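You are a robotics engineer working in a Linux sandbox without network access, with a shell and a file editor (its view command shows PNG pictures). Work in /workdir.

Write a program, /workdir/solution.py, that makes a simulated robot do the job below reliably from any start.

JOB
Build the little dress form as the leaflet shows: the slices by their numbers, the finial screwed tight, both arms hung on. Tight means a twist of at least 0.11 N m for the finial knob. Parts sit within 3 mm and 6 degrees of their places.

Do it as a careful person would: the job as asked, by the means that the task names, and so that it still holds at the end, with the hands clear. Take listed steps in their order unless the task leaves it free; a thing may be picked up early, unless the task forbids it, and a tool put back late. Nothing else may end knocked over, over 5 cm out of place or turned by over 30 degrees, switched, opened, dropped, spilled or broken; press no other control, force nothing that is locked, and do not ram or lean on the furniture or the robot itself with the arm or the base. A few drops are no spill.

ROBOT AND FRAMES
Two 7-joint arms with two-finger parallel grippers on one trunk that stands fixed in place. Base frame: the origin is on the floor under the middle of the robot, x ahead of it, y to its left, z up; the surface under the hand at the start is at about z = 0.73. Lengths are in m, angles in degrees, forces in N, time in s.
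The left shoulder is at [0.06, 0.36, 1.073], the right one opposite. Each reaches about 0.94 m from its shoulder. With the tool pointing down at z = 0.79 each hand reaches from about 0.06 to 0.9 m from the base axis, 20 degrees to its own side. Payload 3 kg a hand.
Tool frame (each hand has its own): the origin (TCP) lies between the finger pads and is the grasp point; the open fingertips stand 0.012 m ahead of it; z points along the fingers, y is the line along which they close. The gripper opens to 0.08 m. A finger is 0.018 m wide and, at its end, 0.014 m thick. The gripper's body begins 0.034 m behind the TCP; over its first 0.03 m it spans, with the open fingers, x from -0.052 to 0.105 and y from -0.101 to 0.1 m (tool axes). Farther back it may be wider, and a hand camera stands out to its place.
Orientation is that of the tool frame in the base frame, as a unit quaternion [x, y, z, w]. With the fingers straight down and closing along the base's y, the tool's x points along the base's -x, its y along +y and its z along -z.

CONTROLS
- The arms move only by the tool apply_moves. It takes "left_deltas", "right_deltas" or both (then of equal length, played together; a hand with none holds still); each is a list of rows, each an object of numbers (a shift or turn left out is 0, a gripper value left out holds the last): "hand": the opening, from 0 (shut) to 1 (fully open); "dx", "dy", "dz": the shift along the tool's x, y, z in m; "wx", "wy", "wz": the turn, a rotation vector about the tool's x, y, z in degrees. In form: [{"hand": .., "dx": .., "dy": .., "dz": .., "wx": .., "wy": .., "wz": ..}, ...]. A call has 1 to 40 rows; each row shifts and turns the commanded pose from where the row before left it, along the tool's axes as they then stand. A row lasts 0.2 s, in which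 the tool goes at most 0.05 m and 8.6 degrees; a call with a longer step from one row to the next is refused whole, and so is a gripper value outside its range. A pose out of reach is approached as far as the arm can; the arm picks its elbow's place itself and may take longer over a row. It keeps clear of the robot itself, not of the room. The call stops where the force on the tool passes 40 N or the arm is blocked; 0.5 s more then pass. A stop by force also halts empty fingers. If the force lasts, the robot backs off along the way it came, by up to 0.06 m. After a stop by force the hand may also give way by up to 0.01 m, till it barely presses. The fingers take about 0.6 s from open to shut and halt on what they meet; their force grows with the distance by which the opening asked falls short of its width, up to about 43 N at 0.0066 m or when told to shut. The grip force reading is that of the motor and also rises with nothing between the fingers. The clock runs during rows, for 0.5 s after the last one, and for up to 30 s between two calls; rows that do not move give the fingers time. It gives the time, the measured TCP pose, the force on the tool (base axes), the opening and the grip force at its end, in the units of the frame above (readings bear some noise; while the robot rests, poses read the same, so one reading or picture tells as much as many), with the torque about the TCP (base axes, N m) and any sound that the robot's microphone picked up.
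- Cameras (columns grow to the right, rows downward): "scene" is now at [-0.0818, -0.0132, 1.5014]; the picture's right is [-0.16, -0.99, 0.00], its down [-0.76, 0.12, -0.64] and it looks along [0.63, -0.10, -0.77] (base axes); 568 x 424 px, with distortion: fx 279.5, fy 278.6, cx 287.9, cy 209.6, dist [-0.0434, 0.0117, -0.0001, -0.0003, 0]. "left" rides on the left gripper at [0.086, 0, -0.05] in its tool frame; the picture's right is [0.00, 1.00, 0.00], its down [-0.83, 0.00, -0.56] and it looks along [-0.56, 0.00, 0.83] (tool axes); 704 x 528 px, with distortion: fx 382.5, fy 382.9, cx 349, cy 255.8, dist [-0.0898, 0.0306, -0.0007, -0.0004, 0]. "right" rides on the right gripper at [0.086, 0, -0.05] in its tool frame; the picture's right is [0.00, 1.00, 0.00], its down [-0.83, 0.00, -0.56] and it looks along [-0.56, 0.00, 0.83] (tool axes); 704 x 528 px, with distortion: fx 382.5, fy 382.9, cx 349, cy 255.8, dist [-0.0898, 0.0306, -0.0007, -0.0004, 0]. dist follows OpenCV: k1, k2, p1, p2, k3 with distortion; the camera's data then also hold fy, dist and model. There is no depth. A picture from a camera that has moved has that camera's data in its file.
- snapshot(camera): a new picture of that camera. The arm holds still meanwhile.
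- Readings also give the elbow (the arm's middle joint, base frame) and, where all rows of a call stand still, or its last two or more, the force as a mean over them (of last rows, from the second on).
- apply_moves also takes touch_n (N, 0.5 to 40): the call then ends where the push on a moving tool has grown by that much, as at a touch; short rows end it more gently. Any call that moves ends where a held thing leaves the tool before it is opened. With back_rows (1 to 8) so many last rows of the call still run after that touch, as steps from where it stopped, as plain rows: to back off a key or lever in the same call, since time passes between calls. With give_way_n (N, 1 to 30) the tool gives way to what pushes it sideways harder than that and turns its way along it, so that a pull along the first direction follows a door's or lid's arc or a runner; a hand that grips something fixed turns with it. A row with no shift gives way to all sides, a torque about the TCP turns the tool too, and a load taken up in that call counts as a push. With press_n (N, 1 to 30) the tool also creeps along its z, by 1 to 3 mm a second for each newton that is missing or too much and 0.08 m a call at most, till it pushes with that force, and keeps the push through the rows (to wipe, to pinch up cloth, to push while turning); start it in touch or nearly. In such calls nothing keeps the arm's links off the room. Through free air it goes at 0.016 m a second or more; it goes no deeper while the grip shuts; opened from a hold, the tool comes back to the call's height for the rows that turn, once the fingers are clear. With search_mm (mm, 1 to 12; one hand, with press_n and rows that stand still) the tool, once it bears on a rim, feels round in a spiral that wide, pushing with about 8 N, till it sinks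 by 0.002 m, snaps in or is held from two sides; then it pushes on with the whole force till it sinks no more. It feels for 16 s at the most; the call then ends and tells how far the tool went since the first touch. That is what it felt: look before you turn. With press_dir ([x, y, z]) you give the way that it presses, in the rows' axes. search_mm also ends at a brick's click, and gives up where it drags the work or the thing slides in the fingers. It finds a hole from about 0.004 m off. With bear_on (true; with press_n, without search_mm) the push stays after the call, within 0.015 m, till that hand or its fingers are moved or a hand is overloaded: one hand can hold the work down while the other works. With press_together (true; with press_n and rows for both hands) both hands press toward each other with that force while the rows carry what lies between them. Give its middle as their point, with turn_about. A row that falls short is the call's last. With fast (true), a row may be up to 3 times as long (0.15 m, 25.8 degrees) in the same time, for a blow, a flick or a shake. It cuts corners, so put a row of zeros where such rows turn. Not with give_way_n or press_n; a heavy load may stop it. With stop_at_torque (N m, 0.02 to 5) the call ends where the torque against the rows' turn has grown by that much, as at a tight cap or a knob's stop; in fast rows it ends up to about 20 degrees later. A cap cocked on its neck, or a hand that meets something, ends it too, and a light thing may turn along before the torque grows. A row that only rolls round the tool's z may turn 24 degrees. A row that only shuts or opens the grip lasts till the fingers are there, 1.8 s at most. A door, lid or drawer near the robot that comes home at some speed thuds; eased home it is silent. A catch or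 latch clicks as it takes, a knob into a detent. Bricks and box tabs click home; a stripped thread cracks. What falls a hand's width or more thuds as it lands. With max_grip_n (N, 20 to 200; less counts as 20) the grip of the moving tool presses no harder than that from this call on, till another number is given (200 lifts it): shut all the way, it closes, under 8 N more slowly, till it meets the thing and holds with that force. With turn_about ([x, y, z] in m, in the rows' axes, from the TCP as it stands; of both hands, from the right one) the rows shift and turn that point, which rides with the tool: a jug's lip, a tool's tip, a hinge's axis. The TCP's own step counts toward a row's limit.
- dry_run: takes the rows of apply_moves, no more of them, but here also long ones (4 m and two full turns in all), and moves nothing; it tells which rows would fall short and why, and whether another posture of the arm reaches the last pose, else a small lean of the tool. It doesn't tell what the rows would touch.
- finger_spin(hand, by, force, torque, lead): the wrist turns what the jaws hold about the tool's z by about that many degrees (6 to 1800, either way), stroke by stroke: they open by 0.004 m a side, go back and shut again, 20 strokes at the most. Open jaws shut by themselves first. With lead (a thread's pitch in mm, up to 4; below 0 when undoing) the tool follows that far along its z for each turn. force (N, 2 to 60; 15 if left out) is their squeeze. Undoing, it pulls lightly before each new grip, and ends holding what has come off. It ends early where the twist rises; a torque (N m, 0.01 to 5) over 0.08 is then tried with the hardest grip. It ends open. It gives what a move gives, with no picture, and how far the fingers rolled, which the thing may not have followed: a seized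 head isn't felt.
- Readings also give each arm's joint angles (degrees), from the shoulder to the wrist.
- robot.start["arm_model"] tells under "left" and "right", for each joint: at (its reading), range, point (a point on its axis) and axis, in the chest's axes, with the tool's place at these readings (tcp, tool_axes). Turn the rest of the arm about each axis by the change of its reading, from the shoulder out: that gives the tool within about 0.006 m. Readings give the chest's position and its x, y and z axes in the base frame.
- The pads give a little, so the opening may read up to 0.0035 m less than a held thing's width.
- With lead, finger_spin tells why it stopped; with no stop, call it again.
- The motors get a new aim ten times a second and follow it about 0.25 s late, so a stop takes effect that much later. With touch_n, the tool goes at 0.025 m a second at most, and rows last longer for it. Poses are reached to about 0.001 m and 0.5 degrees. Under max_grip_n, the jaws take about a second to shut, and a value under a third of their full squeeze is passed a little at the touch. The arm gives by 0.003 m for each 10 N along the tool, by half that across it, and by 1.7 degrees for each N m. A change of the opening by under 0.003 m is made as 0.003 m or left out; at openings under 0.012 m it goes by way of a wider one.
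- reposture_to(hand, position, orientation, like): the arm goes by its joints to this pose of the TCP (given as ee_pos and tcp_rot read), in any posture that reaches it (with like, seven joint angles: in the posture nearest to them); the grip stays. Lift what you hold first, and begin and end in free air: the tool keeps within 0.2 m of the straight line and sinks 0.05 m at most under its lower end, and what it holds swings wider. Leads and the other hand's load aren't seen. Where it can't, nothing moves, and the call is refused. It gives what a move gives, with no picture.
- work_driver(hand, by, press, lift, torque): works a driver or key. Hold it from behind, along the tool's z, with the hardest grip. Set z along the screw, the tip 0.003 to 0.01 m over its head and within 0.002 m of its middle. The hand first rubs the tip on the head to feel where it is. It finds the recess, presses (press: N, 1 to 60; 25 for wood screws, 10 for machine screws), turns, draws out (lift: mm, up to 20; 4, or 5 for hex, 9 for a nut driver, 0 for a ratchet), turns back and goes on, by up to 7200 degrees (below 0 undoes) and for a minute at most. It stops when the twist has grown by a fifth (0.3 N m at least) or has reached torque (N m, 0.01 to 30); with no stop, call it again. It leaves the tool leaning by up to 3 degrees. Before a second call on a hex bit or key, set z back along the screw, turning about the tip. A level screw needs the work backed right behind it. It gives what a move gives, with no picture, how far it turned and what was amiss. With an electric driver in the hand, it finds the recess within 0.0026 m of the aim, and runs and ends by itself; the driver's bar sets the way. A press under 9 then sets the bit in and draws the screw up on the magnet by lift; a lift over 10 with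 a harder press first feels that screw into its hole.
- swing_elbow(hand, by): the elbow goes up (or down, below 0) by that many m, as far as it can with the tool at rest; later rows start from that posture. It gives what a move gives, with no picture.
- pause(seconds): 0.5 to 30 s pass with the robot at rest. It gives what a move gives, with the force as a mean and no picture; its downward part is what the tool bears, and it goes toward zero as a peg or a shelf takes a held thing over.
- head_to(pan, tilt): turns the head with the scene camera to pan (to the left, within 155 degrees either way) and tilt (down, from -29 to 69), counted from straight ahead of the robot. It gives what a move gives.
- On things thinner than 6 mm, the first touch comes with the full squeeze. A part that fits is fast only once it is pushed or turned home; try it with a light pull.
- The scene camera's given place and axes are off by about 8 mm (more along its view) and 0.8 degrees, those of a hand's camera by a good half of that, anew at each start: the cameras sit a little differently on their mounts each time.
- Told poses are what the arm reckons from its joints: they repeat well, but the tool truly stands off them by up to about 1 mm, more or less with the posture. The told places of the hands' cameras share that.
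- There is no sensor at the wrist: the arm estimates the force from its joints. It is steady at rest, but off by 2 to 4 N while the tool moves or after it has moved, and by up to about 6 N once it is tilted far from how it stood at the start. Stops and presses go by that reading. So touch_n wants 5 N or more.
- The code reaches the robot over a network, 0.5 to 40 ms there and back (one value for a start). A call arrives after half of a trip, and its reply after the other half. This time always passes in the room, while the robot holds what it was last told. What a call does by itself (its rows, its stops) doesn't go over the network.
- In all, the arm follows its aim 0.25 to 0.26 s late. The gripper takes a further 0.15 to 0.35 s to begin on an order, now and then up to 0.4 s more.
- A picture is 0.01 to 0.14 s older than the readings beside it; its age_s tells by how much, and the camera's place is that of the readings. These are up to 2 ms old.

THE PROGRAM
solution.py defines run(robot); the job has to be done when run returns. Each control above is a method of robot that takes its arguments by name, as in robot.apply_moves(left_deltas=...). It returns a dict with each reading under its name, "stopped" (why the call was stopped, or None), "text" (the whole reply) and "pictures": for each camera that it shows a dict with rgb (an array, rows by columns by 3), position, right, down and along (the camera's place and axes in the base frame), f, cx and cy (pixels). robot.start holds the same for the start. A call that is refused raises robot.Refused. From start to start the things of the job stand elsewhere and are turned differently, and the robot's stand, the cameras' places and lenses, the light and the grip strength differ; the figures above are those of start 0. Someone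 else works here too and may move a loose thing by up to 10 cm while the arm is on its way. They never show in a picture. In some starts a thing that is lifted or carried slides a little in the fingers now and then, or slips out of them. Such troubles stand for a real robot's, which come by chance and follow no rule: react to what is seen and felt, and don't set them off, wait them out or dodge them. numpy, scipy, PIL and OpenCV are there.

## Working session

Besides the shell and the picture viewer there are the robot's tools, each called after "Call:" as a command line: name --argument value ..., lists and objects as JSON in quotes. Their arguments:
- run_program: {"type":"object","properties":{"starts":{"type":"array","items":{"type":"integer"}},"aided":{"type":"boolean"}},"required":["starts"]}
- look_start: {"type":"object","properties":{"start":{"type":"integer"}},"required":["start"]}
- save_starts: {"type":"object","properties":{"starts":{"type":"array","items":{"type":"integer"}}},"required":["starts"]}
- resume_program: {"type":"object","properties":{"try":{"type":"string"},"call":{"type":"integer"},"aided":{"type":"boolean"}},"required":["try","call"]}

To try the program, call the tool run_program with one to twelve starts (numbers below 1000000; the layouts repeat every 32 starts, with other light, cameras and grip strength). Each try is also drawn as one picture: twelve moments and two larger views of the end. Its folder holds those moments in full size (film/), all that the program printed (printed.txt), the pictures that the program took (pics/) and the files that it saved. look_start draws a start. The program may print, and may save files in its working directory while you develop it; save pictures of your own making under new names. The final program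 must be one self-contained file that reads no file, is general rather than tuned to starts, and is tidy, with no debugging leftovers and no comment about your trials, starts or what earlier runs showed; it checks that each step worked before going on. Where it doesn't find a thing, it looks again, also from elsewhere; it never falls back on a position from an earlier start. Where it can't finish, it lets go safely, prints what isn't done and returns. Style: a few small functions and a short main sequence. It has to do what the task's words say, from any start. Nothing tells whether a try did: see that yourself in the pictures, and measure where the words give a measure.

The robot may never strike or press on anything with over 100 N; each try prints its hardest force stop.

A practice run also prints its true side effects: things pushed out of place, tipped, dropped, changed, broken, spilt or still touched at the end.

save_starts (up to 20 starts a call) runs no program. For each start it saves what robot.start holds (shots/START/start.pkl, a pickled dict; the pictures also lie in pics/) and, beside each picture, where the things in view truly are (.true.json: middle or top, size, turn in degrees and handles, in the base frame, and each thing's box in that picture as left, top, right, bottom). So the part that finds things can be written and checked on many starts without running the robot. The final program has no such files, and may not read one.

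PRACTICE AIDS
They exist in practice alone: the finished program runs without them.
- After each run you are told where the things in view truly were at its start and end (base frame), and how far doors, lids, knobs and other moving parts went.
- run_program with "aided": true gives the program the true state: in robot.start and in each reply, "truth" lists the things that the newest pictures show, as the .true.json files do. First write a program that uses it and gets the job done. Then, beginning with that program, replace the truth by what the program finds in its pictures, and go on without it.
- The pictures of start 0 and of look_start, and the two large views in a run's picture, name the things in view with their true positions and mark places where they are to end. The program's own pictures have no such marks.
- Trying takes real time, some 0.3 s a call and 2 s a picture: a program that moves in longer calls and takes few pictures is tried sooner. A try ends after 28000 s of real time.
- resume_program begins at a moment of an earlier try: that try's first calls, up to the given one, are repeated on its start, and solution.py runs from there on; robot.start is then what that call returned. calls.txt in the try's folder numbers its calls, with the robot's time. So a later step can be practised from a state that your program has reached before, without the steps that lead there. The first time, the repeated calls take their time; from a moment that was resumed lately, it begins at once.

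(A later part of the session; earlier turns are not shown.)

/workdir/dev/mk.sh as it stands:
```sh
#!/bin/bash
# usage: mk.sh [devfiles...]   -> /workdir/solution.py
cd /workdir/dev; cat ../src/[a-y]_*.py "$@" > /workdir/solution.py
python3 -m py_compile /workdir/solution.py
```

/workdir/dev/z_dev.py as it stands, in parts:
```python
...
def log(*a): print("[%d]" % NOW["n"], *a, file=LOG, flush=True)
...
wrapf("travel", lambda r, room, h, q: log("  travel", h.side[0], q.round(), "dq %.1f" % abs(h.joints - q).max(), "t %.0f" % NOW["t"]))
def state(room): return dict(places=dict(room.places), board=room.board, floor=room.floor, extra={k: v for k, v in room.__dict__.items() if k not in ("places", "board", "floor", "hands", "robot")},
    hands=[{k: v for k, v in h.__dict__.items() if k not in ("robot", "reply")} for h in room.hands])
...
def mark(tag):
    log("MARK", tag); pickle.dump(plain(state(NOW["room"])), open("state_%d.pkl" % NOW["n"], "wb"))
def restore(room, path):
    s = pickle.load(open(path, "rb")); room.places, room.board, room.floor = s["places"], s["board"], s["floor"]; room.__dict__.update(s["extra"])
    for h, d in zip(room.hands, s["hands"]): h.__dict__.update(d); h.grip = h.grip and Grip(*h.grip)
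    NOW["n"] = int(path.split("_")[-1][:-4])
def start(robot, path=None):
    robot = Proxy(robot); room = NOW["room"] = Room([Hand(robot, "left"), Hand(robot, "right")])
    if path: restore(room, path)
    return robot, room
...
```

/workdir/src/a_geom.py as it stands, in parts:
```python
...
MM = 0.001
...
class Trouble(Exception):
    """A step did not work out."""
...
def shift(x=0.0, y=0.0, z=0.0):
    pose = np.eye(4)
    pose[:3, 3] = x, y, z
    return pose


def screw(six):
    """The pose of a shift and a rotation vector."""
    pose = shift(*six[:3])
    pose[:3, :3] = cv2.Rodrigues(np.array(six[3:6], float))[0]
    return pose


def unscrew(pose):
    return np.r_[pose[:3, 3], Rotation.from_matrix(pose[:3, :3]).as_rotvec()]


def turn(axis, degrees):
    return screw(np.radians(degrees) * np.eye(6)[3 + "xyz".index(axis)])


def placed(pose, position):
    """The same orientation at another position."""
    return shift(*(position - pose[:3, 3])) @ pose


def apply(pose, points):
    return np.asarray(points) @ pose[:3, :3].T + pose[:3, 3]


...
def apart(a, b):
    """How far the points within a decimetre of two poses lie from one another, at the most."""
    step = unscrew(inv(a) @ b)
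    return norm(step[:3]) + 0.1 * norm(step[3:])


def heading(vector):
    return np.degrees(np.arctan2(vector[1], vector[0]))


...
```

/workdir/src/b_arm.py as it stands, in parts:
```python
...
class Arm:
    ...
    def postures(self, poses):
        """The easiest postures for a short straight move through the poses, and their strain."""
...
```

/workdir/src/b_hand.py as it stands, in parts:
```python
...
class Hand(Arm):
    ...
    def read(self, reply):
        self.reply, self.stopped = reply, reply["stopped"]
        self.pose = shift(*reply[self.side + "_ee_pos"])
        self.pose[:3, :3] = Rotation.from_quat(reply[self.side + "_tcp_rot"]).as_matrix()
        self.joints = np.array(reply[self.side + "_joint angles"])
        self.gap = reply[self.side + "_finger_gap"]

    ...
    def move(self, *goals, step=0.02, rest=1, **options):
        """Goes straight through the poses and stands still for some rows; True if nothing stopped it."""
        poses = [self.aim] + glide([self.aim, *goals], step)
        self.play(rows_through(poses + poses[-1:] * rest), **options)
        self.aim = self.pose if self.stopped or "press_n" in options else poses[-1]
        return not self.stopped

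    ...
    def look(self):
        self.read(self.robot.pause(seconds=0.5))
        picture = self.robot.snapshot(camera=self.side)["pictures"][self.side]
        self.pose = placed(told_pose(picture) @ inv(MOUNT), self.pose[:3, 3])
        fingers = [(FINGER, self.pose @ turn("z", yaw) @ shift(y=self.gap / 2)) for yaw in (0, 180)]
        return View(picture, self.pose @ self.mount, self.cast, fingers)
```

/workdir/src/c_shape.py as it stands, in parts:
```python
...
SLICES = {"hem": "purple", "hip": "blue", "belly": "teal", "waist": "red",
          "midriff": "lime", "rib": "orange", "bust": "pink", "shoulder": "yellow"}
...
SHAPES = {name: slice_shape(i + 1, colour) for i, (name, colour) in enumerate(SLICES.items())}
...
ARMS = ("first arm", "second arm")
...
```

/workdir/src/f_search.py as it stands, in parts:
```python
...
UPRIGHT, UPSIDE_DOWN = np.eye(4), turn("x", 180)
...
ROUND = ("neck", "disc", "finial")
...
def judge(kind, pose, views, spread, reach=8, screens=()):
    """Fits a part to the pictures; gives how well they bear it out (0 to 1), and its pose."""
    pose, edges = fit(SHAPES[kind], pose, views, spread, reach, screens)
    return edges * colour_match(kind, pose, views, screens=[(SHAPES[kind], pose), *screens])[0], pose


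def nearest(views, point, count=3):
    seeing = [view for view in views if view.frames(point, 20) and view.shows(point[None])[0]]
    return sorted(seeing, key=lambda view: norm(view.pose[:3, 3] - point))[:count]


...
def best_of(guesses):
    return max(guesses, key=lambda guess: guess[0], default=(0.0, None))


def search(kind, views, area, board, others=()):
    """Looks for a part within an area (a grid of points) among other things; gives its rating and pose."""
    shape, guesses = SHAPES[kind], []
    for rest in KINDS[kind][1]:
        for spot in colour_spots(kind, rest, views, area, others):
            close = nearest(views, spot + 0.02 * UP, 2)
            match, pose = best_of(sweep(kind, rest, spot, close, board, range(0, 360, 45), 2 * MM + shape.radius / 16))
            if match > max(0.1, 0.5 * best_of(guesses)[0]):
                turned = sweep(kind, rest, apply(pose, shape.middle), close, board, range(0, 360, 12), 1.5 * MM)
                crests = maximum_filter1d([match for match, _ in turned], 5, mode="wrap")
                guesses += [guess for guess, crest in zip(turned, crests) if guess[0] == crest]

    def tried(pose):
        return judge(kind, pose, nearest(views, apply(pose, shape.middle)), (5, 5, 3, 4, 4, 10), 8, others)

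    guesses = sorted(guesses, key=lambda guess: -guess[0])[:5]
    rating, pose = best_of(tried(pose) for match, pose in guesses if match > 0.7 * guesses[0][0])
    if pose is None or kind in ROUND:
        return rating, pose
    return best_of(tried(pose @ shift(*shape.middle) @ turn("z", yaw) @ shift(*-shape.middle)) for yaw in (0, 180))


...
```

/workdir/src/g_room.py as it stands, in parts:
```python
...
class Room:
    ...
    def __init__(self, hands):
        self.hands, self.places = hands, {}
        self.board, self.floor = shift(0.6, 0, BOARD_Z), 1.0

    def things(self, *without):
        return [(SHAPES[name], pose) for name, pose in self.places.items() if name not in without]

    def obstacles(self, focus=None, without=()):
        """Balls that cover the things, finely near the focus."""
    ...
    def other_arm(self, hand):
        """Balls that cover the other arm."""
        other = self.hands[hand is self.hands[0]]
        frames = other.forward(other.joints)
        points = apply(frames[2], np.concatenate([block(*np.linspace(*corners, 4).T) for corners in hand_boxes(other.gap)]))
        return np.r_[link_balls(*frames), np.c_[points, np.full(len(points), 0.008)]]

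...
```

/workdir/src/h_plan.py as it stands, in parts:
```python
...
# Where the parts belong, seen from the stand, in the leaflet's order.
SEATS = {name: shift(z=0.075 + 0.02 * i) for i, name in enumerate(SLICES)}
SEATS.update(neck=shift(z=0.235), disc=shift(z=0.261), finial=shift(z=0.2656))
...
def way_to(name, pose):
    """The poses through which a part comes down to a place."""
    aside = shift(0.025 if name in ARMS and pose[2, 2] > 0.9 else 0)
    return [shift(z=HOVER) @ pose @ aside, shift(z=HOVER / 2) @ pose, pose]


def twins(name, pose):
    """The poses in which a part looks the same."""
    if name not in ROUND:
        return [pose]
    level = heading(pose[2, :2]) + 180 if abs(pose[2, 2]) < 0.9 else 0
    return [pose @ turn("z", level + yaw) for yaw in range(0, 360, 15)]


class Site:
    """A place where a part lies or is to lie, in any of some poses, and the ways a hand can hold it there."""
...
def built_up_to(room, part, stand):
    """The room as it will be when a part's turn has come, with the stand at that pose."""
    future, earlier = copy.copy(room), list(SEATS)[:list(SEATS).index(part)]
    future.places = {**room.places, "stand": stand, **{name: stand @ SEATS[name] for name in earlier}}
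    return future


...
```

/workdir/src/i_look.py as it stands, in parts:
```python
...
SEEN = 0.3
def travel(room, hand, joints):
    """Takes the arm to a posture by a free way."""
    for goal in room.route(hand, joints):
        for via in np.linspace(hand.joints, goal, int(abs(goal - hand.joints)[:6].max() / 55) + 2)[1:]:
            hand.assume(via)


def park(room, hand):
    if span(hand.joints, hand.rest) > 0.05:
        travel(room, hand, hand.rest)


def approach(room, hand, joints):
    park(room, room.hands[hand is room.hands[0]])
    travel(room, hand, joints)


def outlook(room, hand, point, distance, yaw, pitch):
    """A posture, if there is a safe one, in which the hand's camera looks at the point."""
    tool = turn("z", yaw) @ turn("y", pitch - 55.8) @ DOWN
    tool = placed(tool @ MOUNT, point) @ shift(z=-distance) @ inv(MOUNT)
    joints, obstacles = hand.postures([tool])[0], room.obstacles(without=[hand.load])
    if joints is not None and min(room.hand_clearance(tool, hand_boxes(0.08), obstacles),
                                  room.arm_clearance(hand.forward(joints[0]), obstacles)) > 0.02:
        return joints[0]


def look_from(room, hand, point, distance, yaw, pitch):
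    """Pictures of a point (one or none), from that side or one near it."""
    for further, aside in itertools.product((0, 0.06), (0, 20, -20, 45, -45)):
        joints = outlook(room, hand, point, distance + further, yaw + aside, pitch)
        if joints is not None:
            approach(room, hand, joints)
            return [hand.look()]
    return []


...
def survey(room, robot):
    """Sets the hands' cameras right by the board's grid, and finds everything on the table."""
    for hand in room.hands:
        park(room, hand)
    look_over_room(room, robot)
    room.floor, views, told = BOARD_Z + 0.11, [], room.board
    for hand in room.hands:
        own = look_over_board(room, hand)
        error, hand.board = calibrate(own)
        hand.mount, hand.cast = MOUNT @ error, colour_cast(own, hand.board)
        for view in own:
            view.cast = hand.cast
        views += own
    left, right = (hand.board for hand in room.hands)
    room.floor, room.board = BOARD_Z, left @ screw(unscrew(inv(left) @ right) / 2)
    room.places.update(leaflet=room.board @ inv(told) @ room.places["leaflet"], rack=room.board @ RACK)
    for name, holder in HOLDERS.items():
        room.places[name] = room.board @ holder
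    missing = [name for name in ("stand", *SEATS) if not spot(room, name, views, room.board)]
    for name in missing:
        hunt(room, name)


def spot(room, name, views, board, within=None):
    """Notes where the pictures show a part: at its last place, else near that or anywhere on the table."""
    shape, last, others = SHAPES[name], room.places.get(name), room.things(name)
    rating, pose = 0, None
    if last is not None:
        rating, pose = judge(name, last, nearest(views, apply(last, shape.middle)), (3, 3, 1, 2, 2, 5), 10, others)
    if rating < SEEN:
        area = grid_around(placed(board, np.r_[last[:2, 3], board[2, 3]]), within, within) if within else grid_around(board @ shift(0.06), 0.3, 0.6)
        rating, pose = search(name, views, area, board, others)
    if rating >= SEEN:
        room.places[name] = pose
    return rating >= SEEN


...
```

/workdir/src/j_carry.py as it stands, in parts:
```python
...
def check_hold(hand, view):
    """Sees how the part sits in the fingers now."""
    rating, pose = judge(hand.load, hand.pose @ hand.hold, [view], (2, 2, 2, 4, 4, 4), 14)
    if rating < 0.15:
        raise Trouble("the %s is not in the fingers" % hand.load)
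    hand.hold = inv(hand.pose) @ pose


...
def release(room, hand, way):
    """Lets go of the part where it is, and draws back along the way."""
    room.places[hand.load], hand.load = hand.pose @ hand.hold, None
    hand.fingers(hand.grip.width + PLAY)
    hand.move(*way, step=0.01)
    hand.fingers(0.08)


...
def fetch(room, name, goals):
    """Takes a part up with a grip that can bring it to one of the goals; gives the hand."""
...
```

```bash
cd /workdir; python3 - <<'EOF'
def sub(p,a,b):
    s=open(p).read(); assert a in s,(p,a); open(p,'w').write(s.replace(a,b))
sub('src/h_plan.py','''SEATS = {name: shift(z=0.075 + 0.02 * i) for i, name in enumerate(SLICES)}''','''SEATS = {"stand": UPRIGHT, **{name: shift(z=0.075 + 0.02 * i) for i, name in enumerate(SLICES)}}''')
sub('src/h_plan.py','''{**room.places, "stand": stand, **{name''','''{**room.places, **{name''')
sub('src/i_look.py','''for name in ("stand", *SEATS) if not''','''for name in SEATS if not''')
sub('src/g_room.py','''        self.hands, self.places = hands, {}
''','''        self.hands, self.places, self.mounted = hands, {}, []
''')
sub('src/g_room.py','''    def things(self''','''    def other(self, hand):
        return self.hands[hand is self.hands[0]]

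    def things(self''')
sub('src/g_room.py','''other = self.hands[hand is self.hands[0]]
        frames''','''other = self.other(hand)
        frames''')
sub('src/i_look.py','''park(room, room.hands[hand is room.hands[0]])''','''park(room, room.other(hand))''')
sub('src/i_look.py','''def outlook(room, hand, point, distance, yaw, pitch):
    """A posture, if there is a safe one, in which the hand's camera looks at the point."""''','''def outlook(room, hand, obstacles, point, distance, yaw, pitch):
    """A posture, if there is a safe one, in which the hand's camera looks at the point."""''')
sub('src/i_look.py','''    joints, obstacles = hand.postures([tool])[0], room.obstacles(without=[hand.load])
''','''    joints = hand.postures([tool])[0]
''')
sub('src/i_look.py','''outlook(room, hand, point, distance + further''','''outlook(room, hand, room.obstacles(), point, distance + further''')
sub('src/f_search.py','''    rating, pose = best_of(tried(pose) for match, pose in guesses if match > 0.7 * guesses[0][0])
    if pose is None or kind in ROUND:
        return rating, pose
    return best_of(tried(pose @ shift(*shape.middle) @ turn("z", yaw) @ shift(*-shape.middle)) for yaw in (0, 180))
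''','''    rating, pose = best_of(tried(pose) for match, pose in guesses if match > 0.7 * guesses[0][0])
    return best_of(map(tried, either_way(kind, pose) if rating else ()))
''')
sub('src/f_search.py','''def search(kind''','''def either_way(kind, pose):
    """The pose, and for an oval part also that with its front at the back."""
    middle = SHAPES[kind].middle
    return [pose @ shift(*middle) @ turn("z", yaw) @ shift(*-middle) for yaw in (0, 180)[:1 + (kind not in ROUND + ARMS)]]


def refit(kind, pose, views, screens=()):
    """Fits a part that may have shifted and tipped a good deal; gives its rating and pose."""
    middle, lots = SHAPES[kind].middle, np.random.default_rng(0).normal(0, (0.004,) * 3 + (0.2,) * 3, (40, 6))
    found = judge(kind, pose, views, (2, 2, 2, 4, 4, 4), 14, screens)
    for lot in np.r_[lots, lots / 3]:
        if found[0] > 0.55:
            break
        tried = (found[1] if found[0] > 0.2 else pose) @ shift(*middle) @ screw(lot) @ shift(*-middle)
        found = best_of([found, judge(kind, tried, views, (4, 4, 4, 10, 10, 10), 14, screens)])
    return found


def search(kind''')
sub('src/i_look.py','''        rating, pose = judge(name, last, nearest(views, apply(last, shape.middle)), (3, 3, 1, 2, 2, 5), 10, others)
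''','''        close = nearest(views, apply(last, shape.middle))
        rating, pose = best_of(judge(name, way, close, (3, 3, 1, 2, 2, 5), 10, others) for way in either_way(name, last))
''')
sub('src/j_carry.py','''    """Sees how the part sits in the fingers now."""
    rating, pose = judge(hand.load, hand.pose @ hand.hold, [view], (2, 2, 2, 4, 4, 4), 14)
    if rating < 0.15:
        raise Trouble("the %s is not in the fingers" % hand.load)
    hand.hold = inv(hand.pose) @ pose
''','''    """Sees how the part sits in the fingers now; they squash a soft part."""
    share = (hand.gap + MM) / hand.grip.width
    squash = inv(hand.hold) @ np.diag([1, min(share, 1), 1, 1]) @ hand.hold
    rating, pose = refit(hand.load, hand.pose @ hand.hold @ squash, [view]) if share > 0.6 else (0, None)
    if rating < SEEN:
        raise Trouble("the %s is not in the fingers" % hand.load)
    change = unscrew(inv(hand.pose @ hand.hold) @ pose @ inv(squash))
    hand.hold = hand.hold @ screw(change * (0.5 if apart(screw(change), UPRIGHT) < 2 * MM else 1))
    view.screens.append((SHAPES[hand.load], pose))
''')
EOF
cat > src/k_build.py <<'EOF'


# ---------------------------------------------------------------- building

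CARRIERS = {**dict(zip(list(SEATS)[1:], SEATS)), "finial": "neck", **dict.fromkeys(ARMS, "shoulder")}


def seats(room, name):
    """The poses in which a part can sit on the form."""
    seat = room.places["stand"] @ SEATS[name]
    return [seat @ turn("z", yaw) for yaw in range(0, 360, 90)] if name == "neck" else twins(name, seat)


def sight_form(room, name, views):
    """Notes where the form stands, by one of its parts."""
    last = room.places[name]
    rating, pose = judge(name, last, views, (2, 2, 1, 0.1, 0.1, 0.1 if name in ROUND else 2), 12, room.things(name, *ARMS))
    if rating < SEEN:
        raise Trouble("the %s is not seen on the form" % name)
    stand = placed(turn("z", heading(pose[:3, 0])), pose[:3, 3]) @ inv(SEATS[name])
    room.places.update({part: stand @ SEATS[part] for part in ("stand", *room.mounted)})


def line_up(room, hand):
    """Holds the part over its seat and looks at both; gives the tool's poses on the way down."""
    name = hand.load
    reach = Site(room, name, seats(room, name)).reach(hand, hand.grip)
    if not reach:
        raise Trouble("the %s cannot be brought to its seat" % name)
    approach(room, hand, reach.joints)
    view = hand.look()
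    check_hold(hand, view)
    sight_form(room, CARRIERS[name], [view])
    seat = min(seats(room, name), key=lambda seat: apart(seat, reach.pose))
    return [pose @ inv(hand.hold) for pose in way_to(name, seat)]


def lower(hand, way):
    """Lowers the part, feeling for the way in where it catches; gives the height that is left."""
    hand.move(*way[:2], rest=2)
    hand.move(shift(z=-2 * MM) @ way[2], step=2 * MM, touch_n=8)
    if (hand.pose - way[2])[2, 3] > 2 * MM:
        hand.move(rest=4, press_n=10, search_mm=3, press_dir=(-hand.pose[2, :3]).tolist())
    return (hand.pose - way[2])[2, 3]


def show_underside(room, hand):
    """A picture of the held part's underside, by the other hand's camera."""
    other, point = room.other(hand), np.array([0.42, 0.06 * hand.sign, 1.2])
    pose = shift(*point) @ turn("x", -80 * hand.sign)
    joints, _ = min((hand.postures([pose @ turn("z", yaw) @ hand.grip.pose]) for yaw in range(0, 360, 30)), key=lambda found: found[1])
    approach(room, hand, joints)
    for distance, yaw in itertools.product((0.18, 0.21, 0.25), (70, 55, 90)):
        joints = outlook(room, other, room.other_arm(other), point, distance, yaw * hand.sign, 15)
        if joints is not None:
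            travel(room, other, joints)
            return other.look()
    raise Trouble("the underside of the %s cannot be seen" % hand.load)
EOF
cat > dev/e2.py <<'EOF'

@guarded
def run(robot):
    robot, room = start(robot, "/workdir/dev/st.pkl" if os.path.exists("/workdir/dev/st.pkl") else None)
    if "stand" not in room.places: survey(room, robot); mark("surveyed")
    for name in SLICES:
        if name in room.mounted: continue
        hand = fetch(room, name, seats(room, name))
        way = line_up(room, hand); mark("over " + name)
        log("HEIGHT", name, lower(hand, way) * 1e3)
        release(room, hand, way[1::-1])
        rating, pose = refit(name, seats(room, name)[0], [hand.look()], room.things(name))
        room.mounted.append(name); room.places[name] = seats(room, name)[0]
        mark("done " + name)
    hand = fetch(room, "neck", seats(room, "neck")); mark("neck held")
    show_underside(room, hand); mark("shown")
EOF
cd dev; sed -i 's/NOW\["n"\] = int(path.split("_")\[-1\]\[:-4\])/NOW["n"] = s.get("n", 42)/; s/def state(room): return dict(places/def state(room): return dict(n=NOW["n"], places/' z_dev.py; cp ../runs/014_start0/state_42.pkl st.pkl; ./mk.sh z_dev.py e2.py
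```

```text
(no output)
```

Call:
resume_program --try "014_start0" --call 42 --aided true

```text
start 0: the program ran to its end; ended at 509 s after 223 calls; force stops 0; side effects: df neck is still touched; picture: runs/015_start0/film.png
truly, at the start (base frame, m): dress form stand middle [0.596, -0.096, 0.78], turned 40.0 degrees; hem slice middle [0.623, -0.276, 0.753], turned -39.0 degrees; hip slice middle [0.463, 0.282, 0.753], turned 21.0 degrees; belly slice middle [0.55, -0.446, 0.753], turned 95.0 degrees; waist slice middle [0.712, 0.051, 0.753], turned 111.0 degrees; midriff slice middle [0.505, -0.322, 0.753], turned -78.0 degrees; rib slice middle [0.697, 0.18, 0.753], turned 104.0 degrees; bust slice middle [0.554, 0.1, 0.753], turned 158.0 degrees; shoulder slice middle [0.434, -0.504, 0.754], turned 157.0 degrees; form neck middle [0.442, -0.236, 0.759], turned 100.0 degrees; neck disc middle [0.46, -0.11, 0.749], turned -90.0 degrees; form arm middle [0.675, -0.515, 0.797], turned -90.0 degrees; form arm middle [0.675, -0.415, 0.797], turned 90.0 degrees; finial knob middle [0.382, -0.011, 0.741], turned -176.0 degrees; dress form leaflet middle [0.895, -0.084, 0.863], turned -88.0 degrees; green work board middle [0.575, -0.11, 0.782], turned -90.0 degrees
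truly, at the end (base frame, m): dress form stand middle [0.596, -0.096, 0.78], turned 40.0 degrees; bust slice middle [0.598, -0.099, 0.947], turned 45.0 degrees; shoulder slice middle [0.589, -0.091, 0.974], turned 44.0 degrees; form neck middle [0.443, -0.236, 0.804], turned 100.0 degrees; neck disc middle [0.46, -0.11, 0.749], turned -90.0 degrees; form arm middle [0.675, -0.514, 0.797], turned -90.0 degrees; form arm middle [0.675, -0.415, 0.797], turned 90.0 degrees; finial knob middle [0.382, -0.011, 0.741], turned -176.0 degrees; green work board middle [0.575, -0.11, 0.782], turned -90.0 degrees
EXC ValueError('operands could not be broadcast together with shapes (7,) (6,) ') call 265
```

```bash
cd /workdir; cut -c1-175 runs/015_start0/log.txt | grep -v "travel\|fingers 52\|fingers 0\|MARK done\|stopped in row . (.*the force on" | awk '!/judge/ || c++<0 {print; c=0; next} {if (c<4) print}' | head -210
```

```text
[42] TAKE hem right w38 tilt 0 cost 0.01
[46]   judge hem 0.77 [-0.04  0.29 -0.2  -0.04 -0.06 -0.03] T [ 0.1  0.8 -0.6] yaw 0.1 tilt 0.3/0
[46]   judge hem 0.32 [-0.38 -0.    0.02 -0.49  0.21 -0.02] T [-0.3  0.5 -0.4] yaw -179.9 tilt 0.8/0
[48]   move r {} err [ 0.01 -0.21  0.14  0.15  0.33  0.24] F[ 1.6 -1.6  1.2] M[0.14 0.15 0.03] gap 52.1/0
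[49]   move r {'touch_n': 8} err [ 0.21 -0.51  0.14  0.1   0.17  0.24] F[ 2.8 -0.7  2.8] M[ 0.08  0.17 -0.1 ] gap 52.1/0
[51]   move r {} err [ 0.01 -0.21 -0.46  0.14 -0.19  0.24] F[ 3.3  1.2 -1.2] M[-0.3   0.42 -0.05] gap 33.1/27
[53]   judge hem 0.75 [-0.1  -0.26  0.27 -0.02  0.03 -0.08] T [-0.  -0.3 -0.1] yaw -0.0 tilt 0.3/0
[53]   hold [-0.2   0.37 -0.   -0.06  0.25  0.28]
[57]   judge hem 0.68 [ 0.09 -0.01  0.05 -0.01 -0.03 -0.09] T [ 0.2  0.1 -0.3] yaw 0.4 tilt 0.7/0
[57]   hold [-0.17  0.34 -0.03 -0.05  0.26  0.32]
[57]   judge stand 0.73 [ 0.56 -0.71 -0.46  0.07  0.01 -0.57] T [0.2 0.  0.8] yaw 0.5 tilt 0.5/0
[57] MARK over hem
[58]   move r {} err [-0.09  0.    0.42 -0.13  0.08 -0.04] F[ 2.  -1.8  2.3] M[ 0.19  0.15 -0.07] gap 33.1/27
[59]    apply_moves stopped in row 12 (right hand): the force on the tool changed by as much as was asked; the commanded pose now lies on the row's line, as far along as the t
[59]   move r {'touch_n': 8} err [ 0.11  0.4   9.22 -0.13  0.08 -0.04] F[ 1.7 -0.1  0.9] M[-0.09  0.22 -0.1 ] gap 33.1/27
[60]    apply_moves the right tool went since the first touch: [0.0024, 0.0005, -0.0003]
[60]   move r {'press_n': 10, 'search_mm': 3, 'press_dir': [0.003638397704086994, -0.00166509729912012, 0.9999919947245235]} err [ 0.  0.  0. -0.  0. -0.] F[-7.7 -1.9  8.4] M[
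[60] HEIGHT hem 6.922052567518211
[62]   move r {} err [ 1.31 -1.5  -3.38 -0.12 -0.18  0.73] F[ 1.8 -0.6  2. ] M[ 0.01  0.07 -0.22] gap 51.6/0
[65]   judge hem 0.74 [-0.39  0.68 -0.77 -0.41 -0.35  0.37] T [-0.   0.5 -0.6] yaw -0.1 tilt 0.5/0
[65] TAKE hip right w38 tilt 0 cost 0.03
[69]   judge hip 0.54 [ 0.94  0.13 -0.83  0.09 -0.63 -0.29] T [ 0.1 -0.3 -0.5] yaw -0.0 tilt 0.6/0
[69]   judge hip 0.29 [ 1.33 -0.92 -0.64 -0.24 -0.85 -0.31] T [ 0.5 -1.4 -0.3] yaw 179.9 tilt 1.0/0
[71]   move r {} err [ 0.25 -0.09 -0.15  0.06  0.27 -0.19] F[ 1.1 -0.6  0.4] M[-0.05  0.05 -0.08] gap 52.1/0
[72]   move r {'touch_n': 8} err [-0.05 -0.09  0.15  0.06  0.27 -0.19] F[ 2.2 -2.4  2.2] M[ 0.33  0.24 -0.11] gap 52.1/0
[74]   move r {} err [ 0.05 -0.09  0.05  0.06  0.27 -0.03] F[3.3 1.2 1.3] M[-0.08  0.27 -0.15] gap 32.9/27
[76]   judge hip 0.62 [-0.47  0.02 -0.09  0.28 -0.   -0.11] T [-0.1 -0.2  0.1] yaw -0.2 tilt 0.4/0
[76]   hold [-0.08  0.06  0.3   0.28  0.03  0.03]
[79]   judge hip 0.57 [-0.24 -0.06 -0.05  0.19  0.15 -0.04] T [-0.4 -0.  -1. ] yaw 0.3 tilt 0.2/0
[79]   hold [-0.09  0.17  0.33  0.29 -0.1   0.05]
[79]   judge hem 0.67 [-0.3   0.57 -0.49 -0.   -0.    0.38] T [ 0.1  0.4 -0.3] yaw -0.1 tilt 0.0/0
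[79] MARK over hip
[80]   move r {} err [ 0.67  0.27  0.36  0.06 -0.31 -0.14] F[ 2.  -0.4  0.8] M[-0.05  0.11  0.04] gap 32.9/27
[81]    apply_moves stopped in row 13 (right hand): the force on the tool changed by as much as was asked; the commanded pose now lies on the row's line, as far along as the t
[81]   move r {'touch_n': 8} err [ 0.97  0.47  8.56 -0.1  -0.11 -0.14] F[ 5.  -1.   1.5] M[ 0.09  0.61 -0.01] gap 32.9/26
[82]    apply_moves the right tool went since the first touch: [0.0001, 0.0024, -0.0006]
[82]   move r {'press_n': 10, 'search_mm': 3, 'press_dir': [-0.004316818882730423, -0.004625020138150213, 0.9999799869314663]} err [ 0.  0.  0. -0.  0.  0.] F[ 0.1 -2.6  8. ] 
[82] HEIGHT hip 5.46481619359962
[84]   move r {} err [-0.83 -0.53 -3.24  0.19  0.26  0.37] F[ 1.5 -3.3 -0.5] M[ 0.51  0.14 -0.21] gap 51.8/0
[87]   judge hip 0.67 [-0.05  0.02 -0.14 -0.61 -0.5   0.17] T [ 0.  -0.6 -0.4] yaw 0.1 tilt 0.8/0
[87] TAKE belly right w38 tilt 0 cost 0.02
[92]   judge belly 0.75 [ 0.26 -0.2  -0.66 -0.39  0.05 -0.02] T [ 0.5  0.1 -0.6] yaw -0.3 tilt 0.4/0
[92]   judge belly 0.34 [ 1.26 -0.16  0.12 -0.24  0.56  0.05] T [1.5 0.2 0.2] yaw 179.7 tilt 0.9/0
[94]   move r {} err [-0.09  0.09  0.02 -0.22 -0.07  0.02] F[ 1.9 -1.3  0.7] M[ 0.26  0.05 -0.03] gap 51.8/0
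[95]   move r {'touch_n': 8} err [ 0.11  0.29  0.32 -0.22 -0.07  0.14] F[ 3.7 -1.3  0.9] M[0.12 0.46 0.  ] gap 51.8/0
[97]   move r {} err [ 0.21 -0.01 -0.18 -0.22 -0.07  0.02] F[ 2.8 -0.9 -3. ] M[ 0.05  0.16 -0.13] gap 32.4/26
[99]   judge belly 0.80 [-0.1   0.53  0.12  0.05 -0.16 -0.16] T [ 0.5  0.4 -0.1] yaw -0.4 tilt 0.3/0
[99]   hold [ 0.18 -0.02  0.26 -0.13 -0.03  0.1 ]
[103]   judge belly 0.74 [ 0.07  0.38  0.23  0.06  0.01 -0.03] T [ 0.1 -0.  -0.3] yaw -0.0 tilt 0.2/0
[103]   hold [ 0.29  0.13  0.14 -0.15  0.    0.12]
[103]   judge hip 0.63 [-0.03  0.26  0.06  0.01  0.   -0.01] T [ 0.  -0.3 -0.2] yaw -0.1 tilt 0.0/0
[103] MARK over belly
[104]   move r {} err [-0.2   0.36  0.58  0.1  -0.11  0.05] F[ 2.  -0.1  1.7] M[ 0.07  0.22 -0.23] gap 32.2/26
[105]    apply_moves stopped in row 12 (right hand): the force on the tool changed by as much as was asked; the commanded pose now lies on the row's line, as far along as the 
[105]   move r {'touch_n': 8} err [ 0.3   0.56  8.78  0.2  -0.16  0.05] F[ 2.4 -1.9  5.3] M[0.21 0.2  0.01] gap 32.4/26
[106]    apply_moves the right tool went since the first touch: [0.0001, 0.0024, -0.0011]
[106]   move r {'press_n': 10, 'search_mm': 3, 'press_dir': [-0.0008284166935968793, -0.0018209159207081163, 0.9999979989934936]} err [ 0.  0.  0. -0.  0.  0.] F[ 2.6 -0.7  1.
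[106] HEIGHT belly 4.483910927886581
[108]   move r {} err [ 0.1  -0.14 -2.32 -0.06  0.09 -0.06] F[ 2.   1.5 -2.5] M[-0.12  0.18 -0.24] gap 51.6/0
[111]   judge belly 0.65 [ 0.79  3.13  5.33 -8.27  2.73 -2.52] T [ 0.2  0.4 -0.9] yaw 0.1 tilt 8.7/9
[111] TAKE waist left w38 tilt -0 cost 0.01
[118]   judge waist 0.00 [-0.62 -1.02  0.17  0.42 -0.21 -6.06] T [73.6  0.3 -0.5] yaw -12.5 tilt 0.6/0
[118]   judge waist 0.00 [-0.28 -0.24  0.24 -0.5   0.52 -3.02] T [74.   1.1 -0.4] yaw 170.6 tilt 0.6/0
[118]   search waist 0.18 T [13.5 -5.7  1.2] yaw 86.9 tilt 2.5/0
[118] HUNT waist
[125]   judge waist 0.00 [-0.21 -0.16  0.12 -0.17  0.48  0.62] T [74.1  1.2 -0.6] yaw -5.8 tilt 0.3/0
[125]   judge waist 0.00 [-0.51 -2.54 -0.23 -0.8   0.29 -3.04] T [73.8 -1.2 -0.9] yaw 170.6 tilt 0.8/0
[125]   search waist 0.65 T [-1.3  0.1  0.3] yaw -0.3 tilt 0.5/0
[125] TAKE waist left w38 tilt 0 cost 0.01
[129]   judge waist 0.74 [ 0.32  0.22 -0.47  0.1   0.17 -0.01] T [-1.   0.3 -0.1] yaw -0.3 tilt 0.5/0
[129]   judge waist 0.43 [-0.62 -0.25  0.52 -0.36  1.45  0.16] T [-1.9 -0.1  0.9] yaw 179.8 tilt 1.8/0
[131]   move l {} err [ 0.36 -0.05  0.02 -0.2   0.04 -0.16] F[ 0.1 -2.  -0.3] M[-0.07  0.1   0.11] gap 52.1/0
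[132]   move l {'touch_n': 8} err [ 0.26  0.05  0.02 -0.2   0.04 -0.16] F[ 2.  -0.9  0.9] M[-0.14  0.23  0.19] gap 52.1/0
[134]   move l {} err [ 0.16  0.05 -0.18 -0.2   0.04 -0.16] F[ 0.1 -0.1 -0.5] M[-0.22  0.12  0.02] gap 32.9/28
[136]   judge waist 0.66 [-0.26  0.03  0.09  0.29  0.22  0.1 ] T [-1.4  0.5 -0.4] yaw -0.2 tilt 0.5/0
[136]   hold [ 0.36  0.09  0.08 -0.34 -0.1  -0.22]
[140]   judge waist 0.70 [-0.08  0.17  0.14  0.13  0.11 -0.  ] T [-0.1  1.   0.3] yaw 0.0 tilt 0.3/1
[140]   hold [ 0.42  0.11  0.01 -0.34 -0.01 -0.22]
[140]   judge belly 0.32 [ 1.09  2.47  1.05 -0.02  0.01  0.48] T [ 0.5 -0.2 -5.2] yaw 3.4 tilt 0.0/9
[140] MARK over waist
[141]   move l {} err [ 0.12  0.37  0.07 -0.25 -0.18  0.16] F[ 1.2 -2.3 -1. ] M[0.1 0.1 0.1] gap 32.9/28
[142]    apply_moves stopped in row 13 (left hand): the force on the tool changed by as much as was asked; the commanded pose now lies on the row's line, as far along as the t
[142]   move l {'touch_n': 8} err [-0.38 -0.83  6.97 -0.61 -0.14  0.16] F[0.  0.  3.6] M[-0.13  0.27  0.04] gap 32.9/29
[143]    apply_moves the left tool went since the first touch: [-0.0017, 0.002, -0.0017]
[143]   move l {'press_n': 10, 'search_mm': 3, 'press_dir': [0.00941465493269102, 0.011109132775442678, 0.9998939700995682]} err [ 0.  0.  0. -0. -0. -0.] F[-1.1 -2.   7.8] M[
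[143] HEIGHT waist 2.369005243145317
[145]   move l {} err [-0.08  1.27 -3.63  0.51  0.1   0.15] F[ 0.7 -1.4 -0.8] M[-0.07  0.06  0.04] gap 52.1/0
[148]   judge waist 0.60 [-2.13 -2.06 -1.11  0.11  0.12 -0.27] T [-0.4  0.3 -0.3] yaw 0.1 tilt 0.2/0
[148] TAKE midriff right w38 tilt -0 cost 0.04
[155]   judge midriff 0.65 [ 0.3   0.14 -0.54  0.36 -0.48 -0.04] T [ 0.5 -0.2 -0.9] yaw -0.1 tilt 0.6/0
[155]   judge midriff 0.10 [-0.17  0.02  0.45  0.42 -0.07  0.29] T [ 0.1 -0.4  0.1] yaw -179.8 tilt 0.2/0
[157]   move r {} err [-0.04  0.35 -0.03 -0.19  0.11 -0.17] F[ 1.5 -0.8 -0.2] M[ 0.04 -0.04 -0.02] gap 53.0/0
[158]   move r {'touch_n': 8} err [-0.34  0.35  0.67 -0.19  0.11 -0.17] F[1.6 0.1 0.2] M[-0.02  0.1   0.02] gap 53.0/0
[160]   move r {} err [-0.54  0.05 -0.43 -0.19  0.11 -0.17] F[ 1.9 -1.  -0.3] M[ 0.13  0.01 -0.13] gap 32.6/27
[162]   judge midriff 0.69 [-0.39  0.59  0.85  0.26 -0.01 -0.33] T [ 0.1  0.  -0.4] yaw -0.4 tilt 0.7/0
[162]   hold [-0.19 -0.25  0.45 -0.29 -0.18 -0.  ]
[166]   judge midriff 0.45 [-0.06 -0.4   0.55 -0.75 -0.56 -0.23] T [0.4 0.1 0.2] yaw -0.8 tilt 0.8/0
[166]   judge midriff 0.37 [-0.45  0.13 -2.09 -3.16  5.06 -5.71] T [0.6 0.2 0.7] yaw -1.9 tilt 1.5/0
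[166]   judge midriff 0.07 [-0.58 -1.51  0.07 -6.71  4.43 11.83] T [ 0.9  4.5 -2.6] yaw 12.7 tilt 16.6/0
[166]   hold [-0.25  0.22 -0.04 -0.36  0.73 -0.07]
[166]   judge waist 0.59 [-1.59 -2.86 -0.85  0.   -0.   -0.38] T [ 0.1 -0.5 -0. ] yaw 0.0 tilt 0.0/0
[166] MARK over midriff
[167]   move r {} err [ 0.06  0.08  0.06 -0.28  0.07 -0.07] F[ 2.7 -1.2  2.3] M[ 0.2   0.33 -0.01] gap 32.6/26
[168]    apply_moves stopped in row 14 (right hand): the force on the tool changed by as much as was asked; the commanded pose now lies on the row's line, as far along as the 
[168]   move r {'touch_n': 8} err [ 0.36  0.38  6.96 -0.34  0.22 -0.07] F[ 2.1 -0.9  4.2] M[-0.18  0.31 -0.06] gap 32.6/27
[169]    apply_moves the right tool went since the first touch: [-0.0017, 0.0008, -0.0017]
[169]   move r {'press_n': 10, 'search_mm': 3, 'press_dir': [0.010751259757187735, -0.0005193845293327403, 0.9999420686486516]} err [ 0.  0.  0.  0. -0.  0.] F[ 2.7 -1.   7.1]
[169] HEIGHT midriff 3.4636307052202664
[171]   move r {} err [-0.44 -0.92 -3.24  0.38  0.14  0.91] F[ 2.7  0.  -0.7] M[-0.01  0.33 -0.1 ] gap 51.6/0
[174]   judge midriff 0.12 [1.04 0.1  0.42 0.65 2.03 4.42] T [ 0.5 -2.  -5.6] yaw 9.4 tilt 2.1/10
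[174]   judge midriff 0.12 [ 0.34 -0.07 -1.8   1.21  6.06 -0.16] T [ 0.6 -2.2 -5.3] yaw 8.5 tilt 6.7/10
[174]   judge midriff 0.19 [-0.54  1.34 -1.21  7.87  4.3  -2.57] T [  0.4   5.5 -10. ] yaw 2.6 tilt 10.5/10
[174] TAKE rib left w38 tilt 0 cost 0.01
[181]   judge rib 0.81 [ 0.65 -0.12 -0.48 -0.09 -0.14 -0.02] T [-1.   0.5 -0.5] yaw -0.3 tilt 0.0/0
[181]   judge rib 0.13 [-2.14 -0.89  1.8  -1.12  1.82 -0.01] T [-3.7 -0.2  1.7] yaw 179.7 tilt 2.2/0
[183]   move l {} err [ 0.15  0.05 -0.17  0.21 -0.08 -0.11] F[ 1.2 -0.5  0.9] M[-0.08  0.23  0.25] gap 52.1/0
[184]   move l {'touch_n': 8} err [ 0.05  0.25 -0.17  0.21 -0.08 -0.11] F[ 0.5 -0.7  0.9] M[-0.03  0.13  0.34] gap 52.1/0
[186]   move l {} err [-0.15 -0.15  0.33  0.21 -0.08 -0.11] F[ 0.9 -0.6  0.1] M[-0.17  0.31  0.07] gap 32.6/27
[188]   judge rib 0.57 [0.05 0.45 0.13 0.53 0.02 0.09] T [-1.2  0.8 -0.2] yaw -0.3 tilt 0.5/0
[188]   hold [ 0.03 -0.01 -0.13 -0.08  0.07 -0.16]
[192]   judge rib 0.57 [0.   0.16 0.28 0.4  0.47 0.14] T [-0.8  1.1 -0.1] yaw 0.5 tilt 0.7/0
[192]   hold [-0.01  0.05 -0.3  -0.03  0.37 -0.22]
[192]   judge midriff 0.41 [ 1.05  1.01  1.21 -0.    0.01  0.39] T [ 0.5 -1.1 -4.8] yaw 5.4 tilt 0.0/10
[192] MARK over rib
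[193]   move l {} err [ 0.01 -0.14 -0.09  0.06 -0.04  0.05] F[ 0.4 -0.1  0.6] M[-0.13  0.21  0.21] gap 32.6/27
[194]    apply_moves stopped in row 11 (left hand): the force on the tool changed by as much as was asked; the commanded pose now lies on the row's line, as far along as the t
[194]   move l {'touch_n': 8} err [-0.89 -0.64 11.51 -0.21  0.2  -0.1 ] F[ 0.9 -0.9 -1.1] M[-0.09  0.22 -0.13] gap 32.6/27
[195]    apply_moves the left tool went since the first touch: [-0.0012, 0.0023, -0.0029]
[195]   move l {'press_n': 10, 'search_mm': 3, 'press_dir': [0.006955366397336311, 0.005626723334093701, 0.9999599806306252]} err [ 0.  0.  0. -0.  0.  0.] F[-0.6  0.3  9.4] M
[195] HEIGHT rib 1.0128802432037842
[197]   move l {} err [-0.79  0.66 -4.49  0.37 -0.19  0.16] F[ 0.3 -1.9  0.4] M[-0.02  0.23  0.08] gap 51.6/0
[200]   judge rib 0.65 [-2.67 -0.61 -1.26  0.72  0.44  0.46] T [-0.5  0.6 -0.1] yaw -0.1 tilt 0.8/0
[200] TAKE bust right w38 tilt -0 cost 0.01
[208]   judge bust 0.75 [ 0.58 -0.33  0.   -0.8   0.47  0.1 ] T [-0.7  0.1 -0.4] yaw -0.4 tilt 0.5/0
[208]   judge bust 0.05 [-1.23  0.33  0.42 -1.48  0.91 -0.72] T [-2.5  0.8 -0. ] yaw 178.7 tilt 1.3/0
[210]   move r {} err [ 0.1  -0.01  0.1  -0.02  0.12  0.01] F[2.5 0.3 1.5] M[-0.15  0.29 -0.01] gap 51.8/0
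[211]   move r {'touch_n': 8} err [-0.1   0.09  0.2  -0.02  0.12  0.01] F[ 3.2 -0.7  1.7] M[ 0.14  0.26 -0.03] gap 51.8/0
[213]   move r {} err [-0.3  -0.31 -0.1  -0.02  0.12  0.01] F[ 1.7  1.  -2. ] M[ 0.    0.01 -0.08] gap 32.4/26
[215]   judge bust 0.72 [-0.43  0.03  0.09  0.09  0.16 -0.03] T [-0.5 -0.1  0.2] yaw -0.4 tilt 0.4/0
[215]   hold [ 0.11  0.05  0.25  0.01 -0.07  0.02]
[219]   judge bust 0.69 [ 0.15  0.09 -0.06 -0.04  0.1  -0.15] T [ 0.7  0.4 -0. ] yaw 0.3 tilt 0.3/1
[219]   hold [ 0.09  0.16  0.29  0.06 -0.05  0.1 ]
[219]   judge rib 0.67 [-2.05 -0.65 -1.09  0.01  0.01  0.16] T [0.2 0.5 0.1] yaw -0.4 tilt 0.0/0
[219] MARK over bust
[220]   move r {} err [-0.22  0.55 -0.49 -0.13 -0.09 -0.18] F[2.9 0.8 1.6] M[-0.05  0.31 -0.02] gap 32.4/27
[221]    apply_moves stopped in row 11 (right hand): the force on the tool changed by as much as was asked; the commanded pose now lies on the row's line, as far along as the 
[221]   move r {'touch_n': 8} err [-0.02  0.65  8.71 -0.19  0.06 -0.18] F[ 1.2 -0.1  2.8] M[-0.02  0.17 -0.15] gap 32.4/26
[222]    apply_moves the right tool went since the first touch: [-0.0017, -0.0004, -0.0008]
[222]   move r {'press_n': 10, 'search_mm': 3, 'press_dir': [0.000821452912360368, 0.001822786024507678, 0.9999980013311136]} err [ 0.  0.  0. -0. -0. -0.] F[ 2.2 -3.7  7.3] M
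[222] HEIGHT bust 4.014808871613762
[224]   move r {} err [-1.22  0.25 -4.29  0.23 -0.13  0.29] F[ 2.6 -1.9 -1.1] M[ 0.16  0.26 -0.16] gap 51.4/0
[227]   judge bust 0.69 [ 0.2  -1.47 -0.95  0.34  0.53  2.71] T [ 0.4  0.1 -0.8] yaw 0.3 tilt 0.6/0
[227] TAKE shoulder right w12 tilt -1 cost 0.11
[232]   judge shoulder 0.54 [-0.28 -0.15 -0.49 -1.13  0.49  0.04] T [ 0.4 -0.3 -0.4] yaw -0.5 tilt 0.6/0
[232]   judge shoulder 0.32 [-0.73 -1.18 -0.93 -1.03  0.56  0.13] T [-0.1 -1.3 -0.8] yaw 179.6 tilt 0.5/0
[233]   fingers 26 {} F[ 2.  -0.3  0.6] M[ 0.04  0.23 -0.1 ] gap 26.2/0
[234]   move r {} err [-0.03  0.04  0.42  0.1  -0.35 -0.11] F[ 2.5 -0.6  0. ] M[ 0.17  0.24 -0.08] gap 26.2/0
[235]   move r {'touch_n': 8} err [ 0.47 -0.06  0.42  0.13  0.22 -0.11] F[ 1.7 -1.7  1.2] M[ 0.32  0.21 -0.01] gap 26.2/0
[237]   move r {} err [-0.23 -0.46 -0.28  0.1   0.06 -0.11] F[ 3.2 -0.6 -0.6] M[ 0.11  0.39 -0.06] gap 9.8/23
[239]   judge shoulder 0.36 [ 0.66  0.94 -1.11  0.32 -0.05  0.08] T [ 0.3  1.4 -1.5] yaw -0.4 tilt 0.3/0
[239]   judge shoulder 0.12 [-0.54 -0.7  -0.01  1.26 -4.93 -7.77] T [-0.4  1.4  1.1] yaw -3.4 tilt 2.5/0
[239]   judge shoulder 0.02 [ 0.06 -0.93  1.62 10.57 -2.45  0.53] T [-5.4 -1.2 -2.7] yaw 3.3 tilt 26.3/0
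[239]   hold [-0.91  0.01  1.62 -0.04 -0.24 -0.72]
[243]   judge shoulder 0.46 [ 0.12  0.05 -0.06  0.06  0.2  -0.67] T [ 0.9 -1.5 -1.5] yaw -0.3 tilt 0.1/1
[243]   judge shoulder 0.12 [-0.41  0.72  0.46 -4.45  0.27 -8.24] T [ 1.1 -0.9  1.5] yaw -3.7 tilt 3.3/1
[243]   judge shoulder 0.03 [ 0.07 -1.73 -0.67  2.67 -1.24 -1.6 ] T [ 1.9  2.7 -5. ] yaw -0.6 tilt 16.2/1
[243]   hold [-0.96  0.06  1.65  0.01 -0.14 -0.47]
[243]   judge bust 0.68 [ 0.23 -1.39 -0.75  0.01  0.01  2.54] T [0.4 0.1 0.3] yaw 0.1 tilt 0.0/0
[243] MARK over shoulder
[244]   move r {} err [-0.    0.03  0.09  0.06 -0.28 -0.3 ] F[0.9 0.5 0.1] M[ 0.05  0.13 -0.1 ] gap 9.8/23
[245]    apply_moves stopped in row 13 (right hand): the force on the tool changed by as much as was asked; the commanded pose now lies on the row's line, as far along as the 
[245]   move r {'touch_n': 8} err [-0.    0.43  6.69  0.06 -0.28 -0.3 ] F[ 3.9 -0.9  3.3] M[ 0.17  0.7  -0.04] gap 9.8/24
[246]    apply_moves the right tool went since the first touch: [-0.0013, 0.0019, -0.001] | stopped in row 4 (right hand): it sank and bears again, or is held from two sides; 
[246]   move r {'press_n': 10, 'search_mm': 3, 'press_dir': [0.0002521147121940484, -0.004466032044580284, 0.9999899954479288]} err [ 0.  0.  0. -0. -0.  0.] F[ 1.7 -2.3  5.5]
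[246] HEIGHT shoulder 2.494681471891025
[247]   fingers 26 {} F[ 3.6 -1.5  2.9] M[ 0.24  0.32 -0.1 ] gap 25.9/0
[248]   move r {} err [ 0.1  -0.37 -0.71 -0.15 -0.19 -0.3 ] F[ 3.  -1.7 -0.1] M[ 0.15  0.3  -0.21] gap 25.9/0
[251]   judge shoulder 0.05 [-1.43  2.24  3.57  5.23  6.62 -0.41] T [ 4.5 -4.1 -2. ] yaw -0.2 tilt 8.4/18
[251]   judge shoulder 0.03 [ 0.18  1.41 -1.1   1.74  8.86 -0.05] T [ 6.9 -5.  -4.1] yaw 3.6 tilt 8.9/18
[251]   judge shoulder 0.17 [-3.   -1.11  0.91 -4.7  -3.24 -0.13] T [ 4.1 -1.1 -7.5] yaw 2.0 tilt 21.1/18
[251] TAKE neck left w30 tilt 0 cost 0.01
[258]   judge neck 0.76 [-0.11  0.38  0.3   0.08  0.13 -0.25] T [0.  0.6 0. ] yaw -99.8 tilt 0.1/0
[259]   fingers 44 {} F[-0.3 -0.9 -0.8] M[0.03 0.16 0.19] gap 44.6/0
[260]   move l {} err [ 0.36 -0.7   0.23 -0.11 -0.08  0.26] F[-0.4 -1.1 -0.7] M[0.04 0.18 0.21] gap 44.6/0
[261]   move l {'touch_n': 8} err [-0.34  0.5  -0.07 -0.11 -0.08  0.26] F[ 0.4 -0.4  0.7] M[-0.04  0.22  0.26] gap 44.6/0
[263]   move l {} err [ 0.16 -0.1   0.23 -0.11 -0.08  0.26] F[ 0.  -1.8 -0.2] M[ 0.05  0.05 -0.11] gap 26.4/26
[265]   judge neck 0.70 [-0.11  0.38  0.09  0.13 -0.08  0.39] T [-0.6  0.5  0.2] yaw -159.5 tilt 0.2/0
[265]   hold [-0.31  0.15 -0.12 -0.06  0.17  0.06]
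[265] MARK neck held
[265] Traceback (most recent call last):
  File "solution.py", line 1324, in g
    try: f(robot)
         ~^^^^^^^
  File "solution.py", line 1343, in run
    show_underside(room, hand); mark("shown")
    ~~~~~~~~~~~~~~^^^^^^^^^^^^
  File "solution.py", line 1239, in show_underside
    approach(room, hand, joints)
    ~~~~~~~~^^^^^^^^^^^^^^^^^^^^
  File "solution.py", line 1020, in approach
    ~~~~~~^^^^^^^^^^^^^^^^^^^^
  File "solution.py", line 1277, in g
    r = f(*a, **k)
    for goal in room.route(hand, joints):
                ~~~~~~~~~~^^^^^^^^^^^^^^
  File "solution.py", line 827, in route
    ends = {end: min(clearance(end) * np.array([0.6, 1]) - 2 * MM).clip(None, 0.012) for end in (start, goal)}
                     ~~~~~~~~~^^^^^
  File "solution.py", line 815, in clearance
    frames = hand.forward(joints)
```

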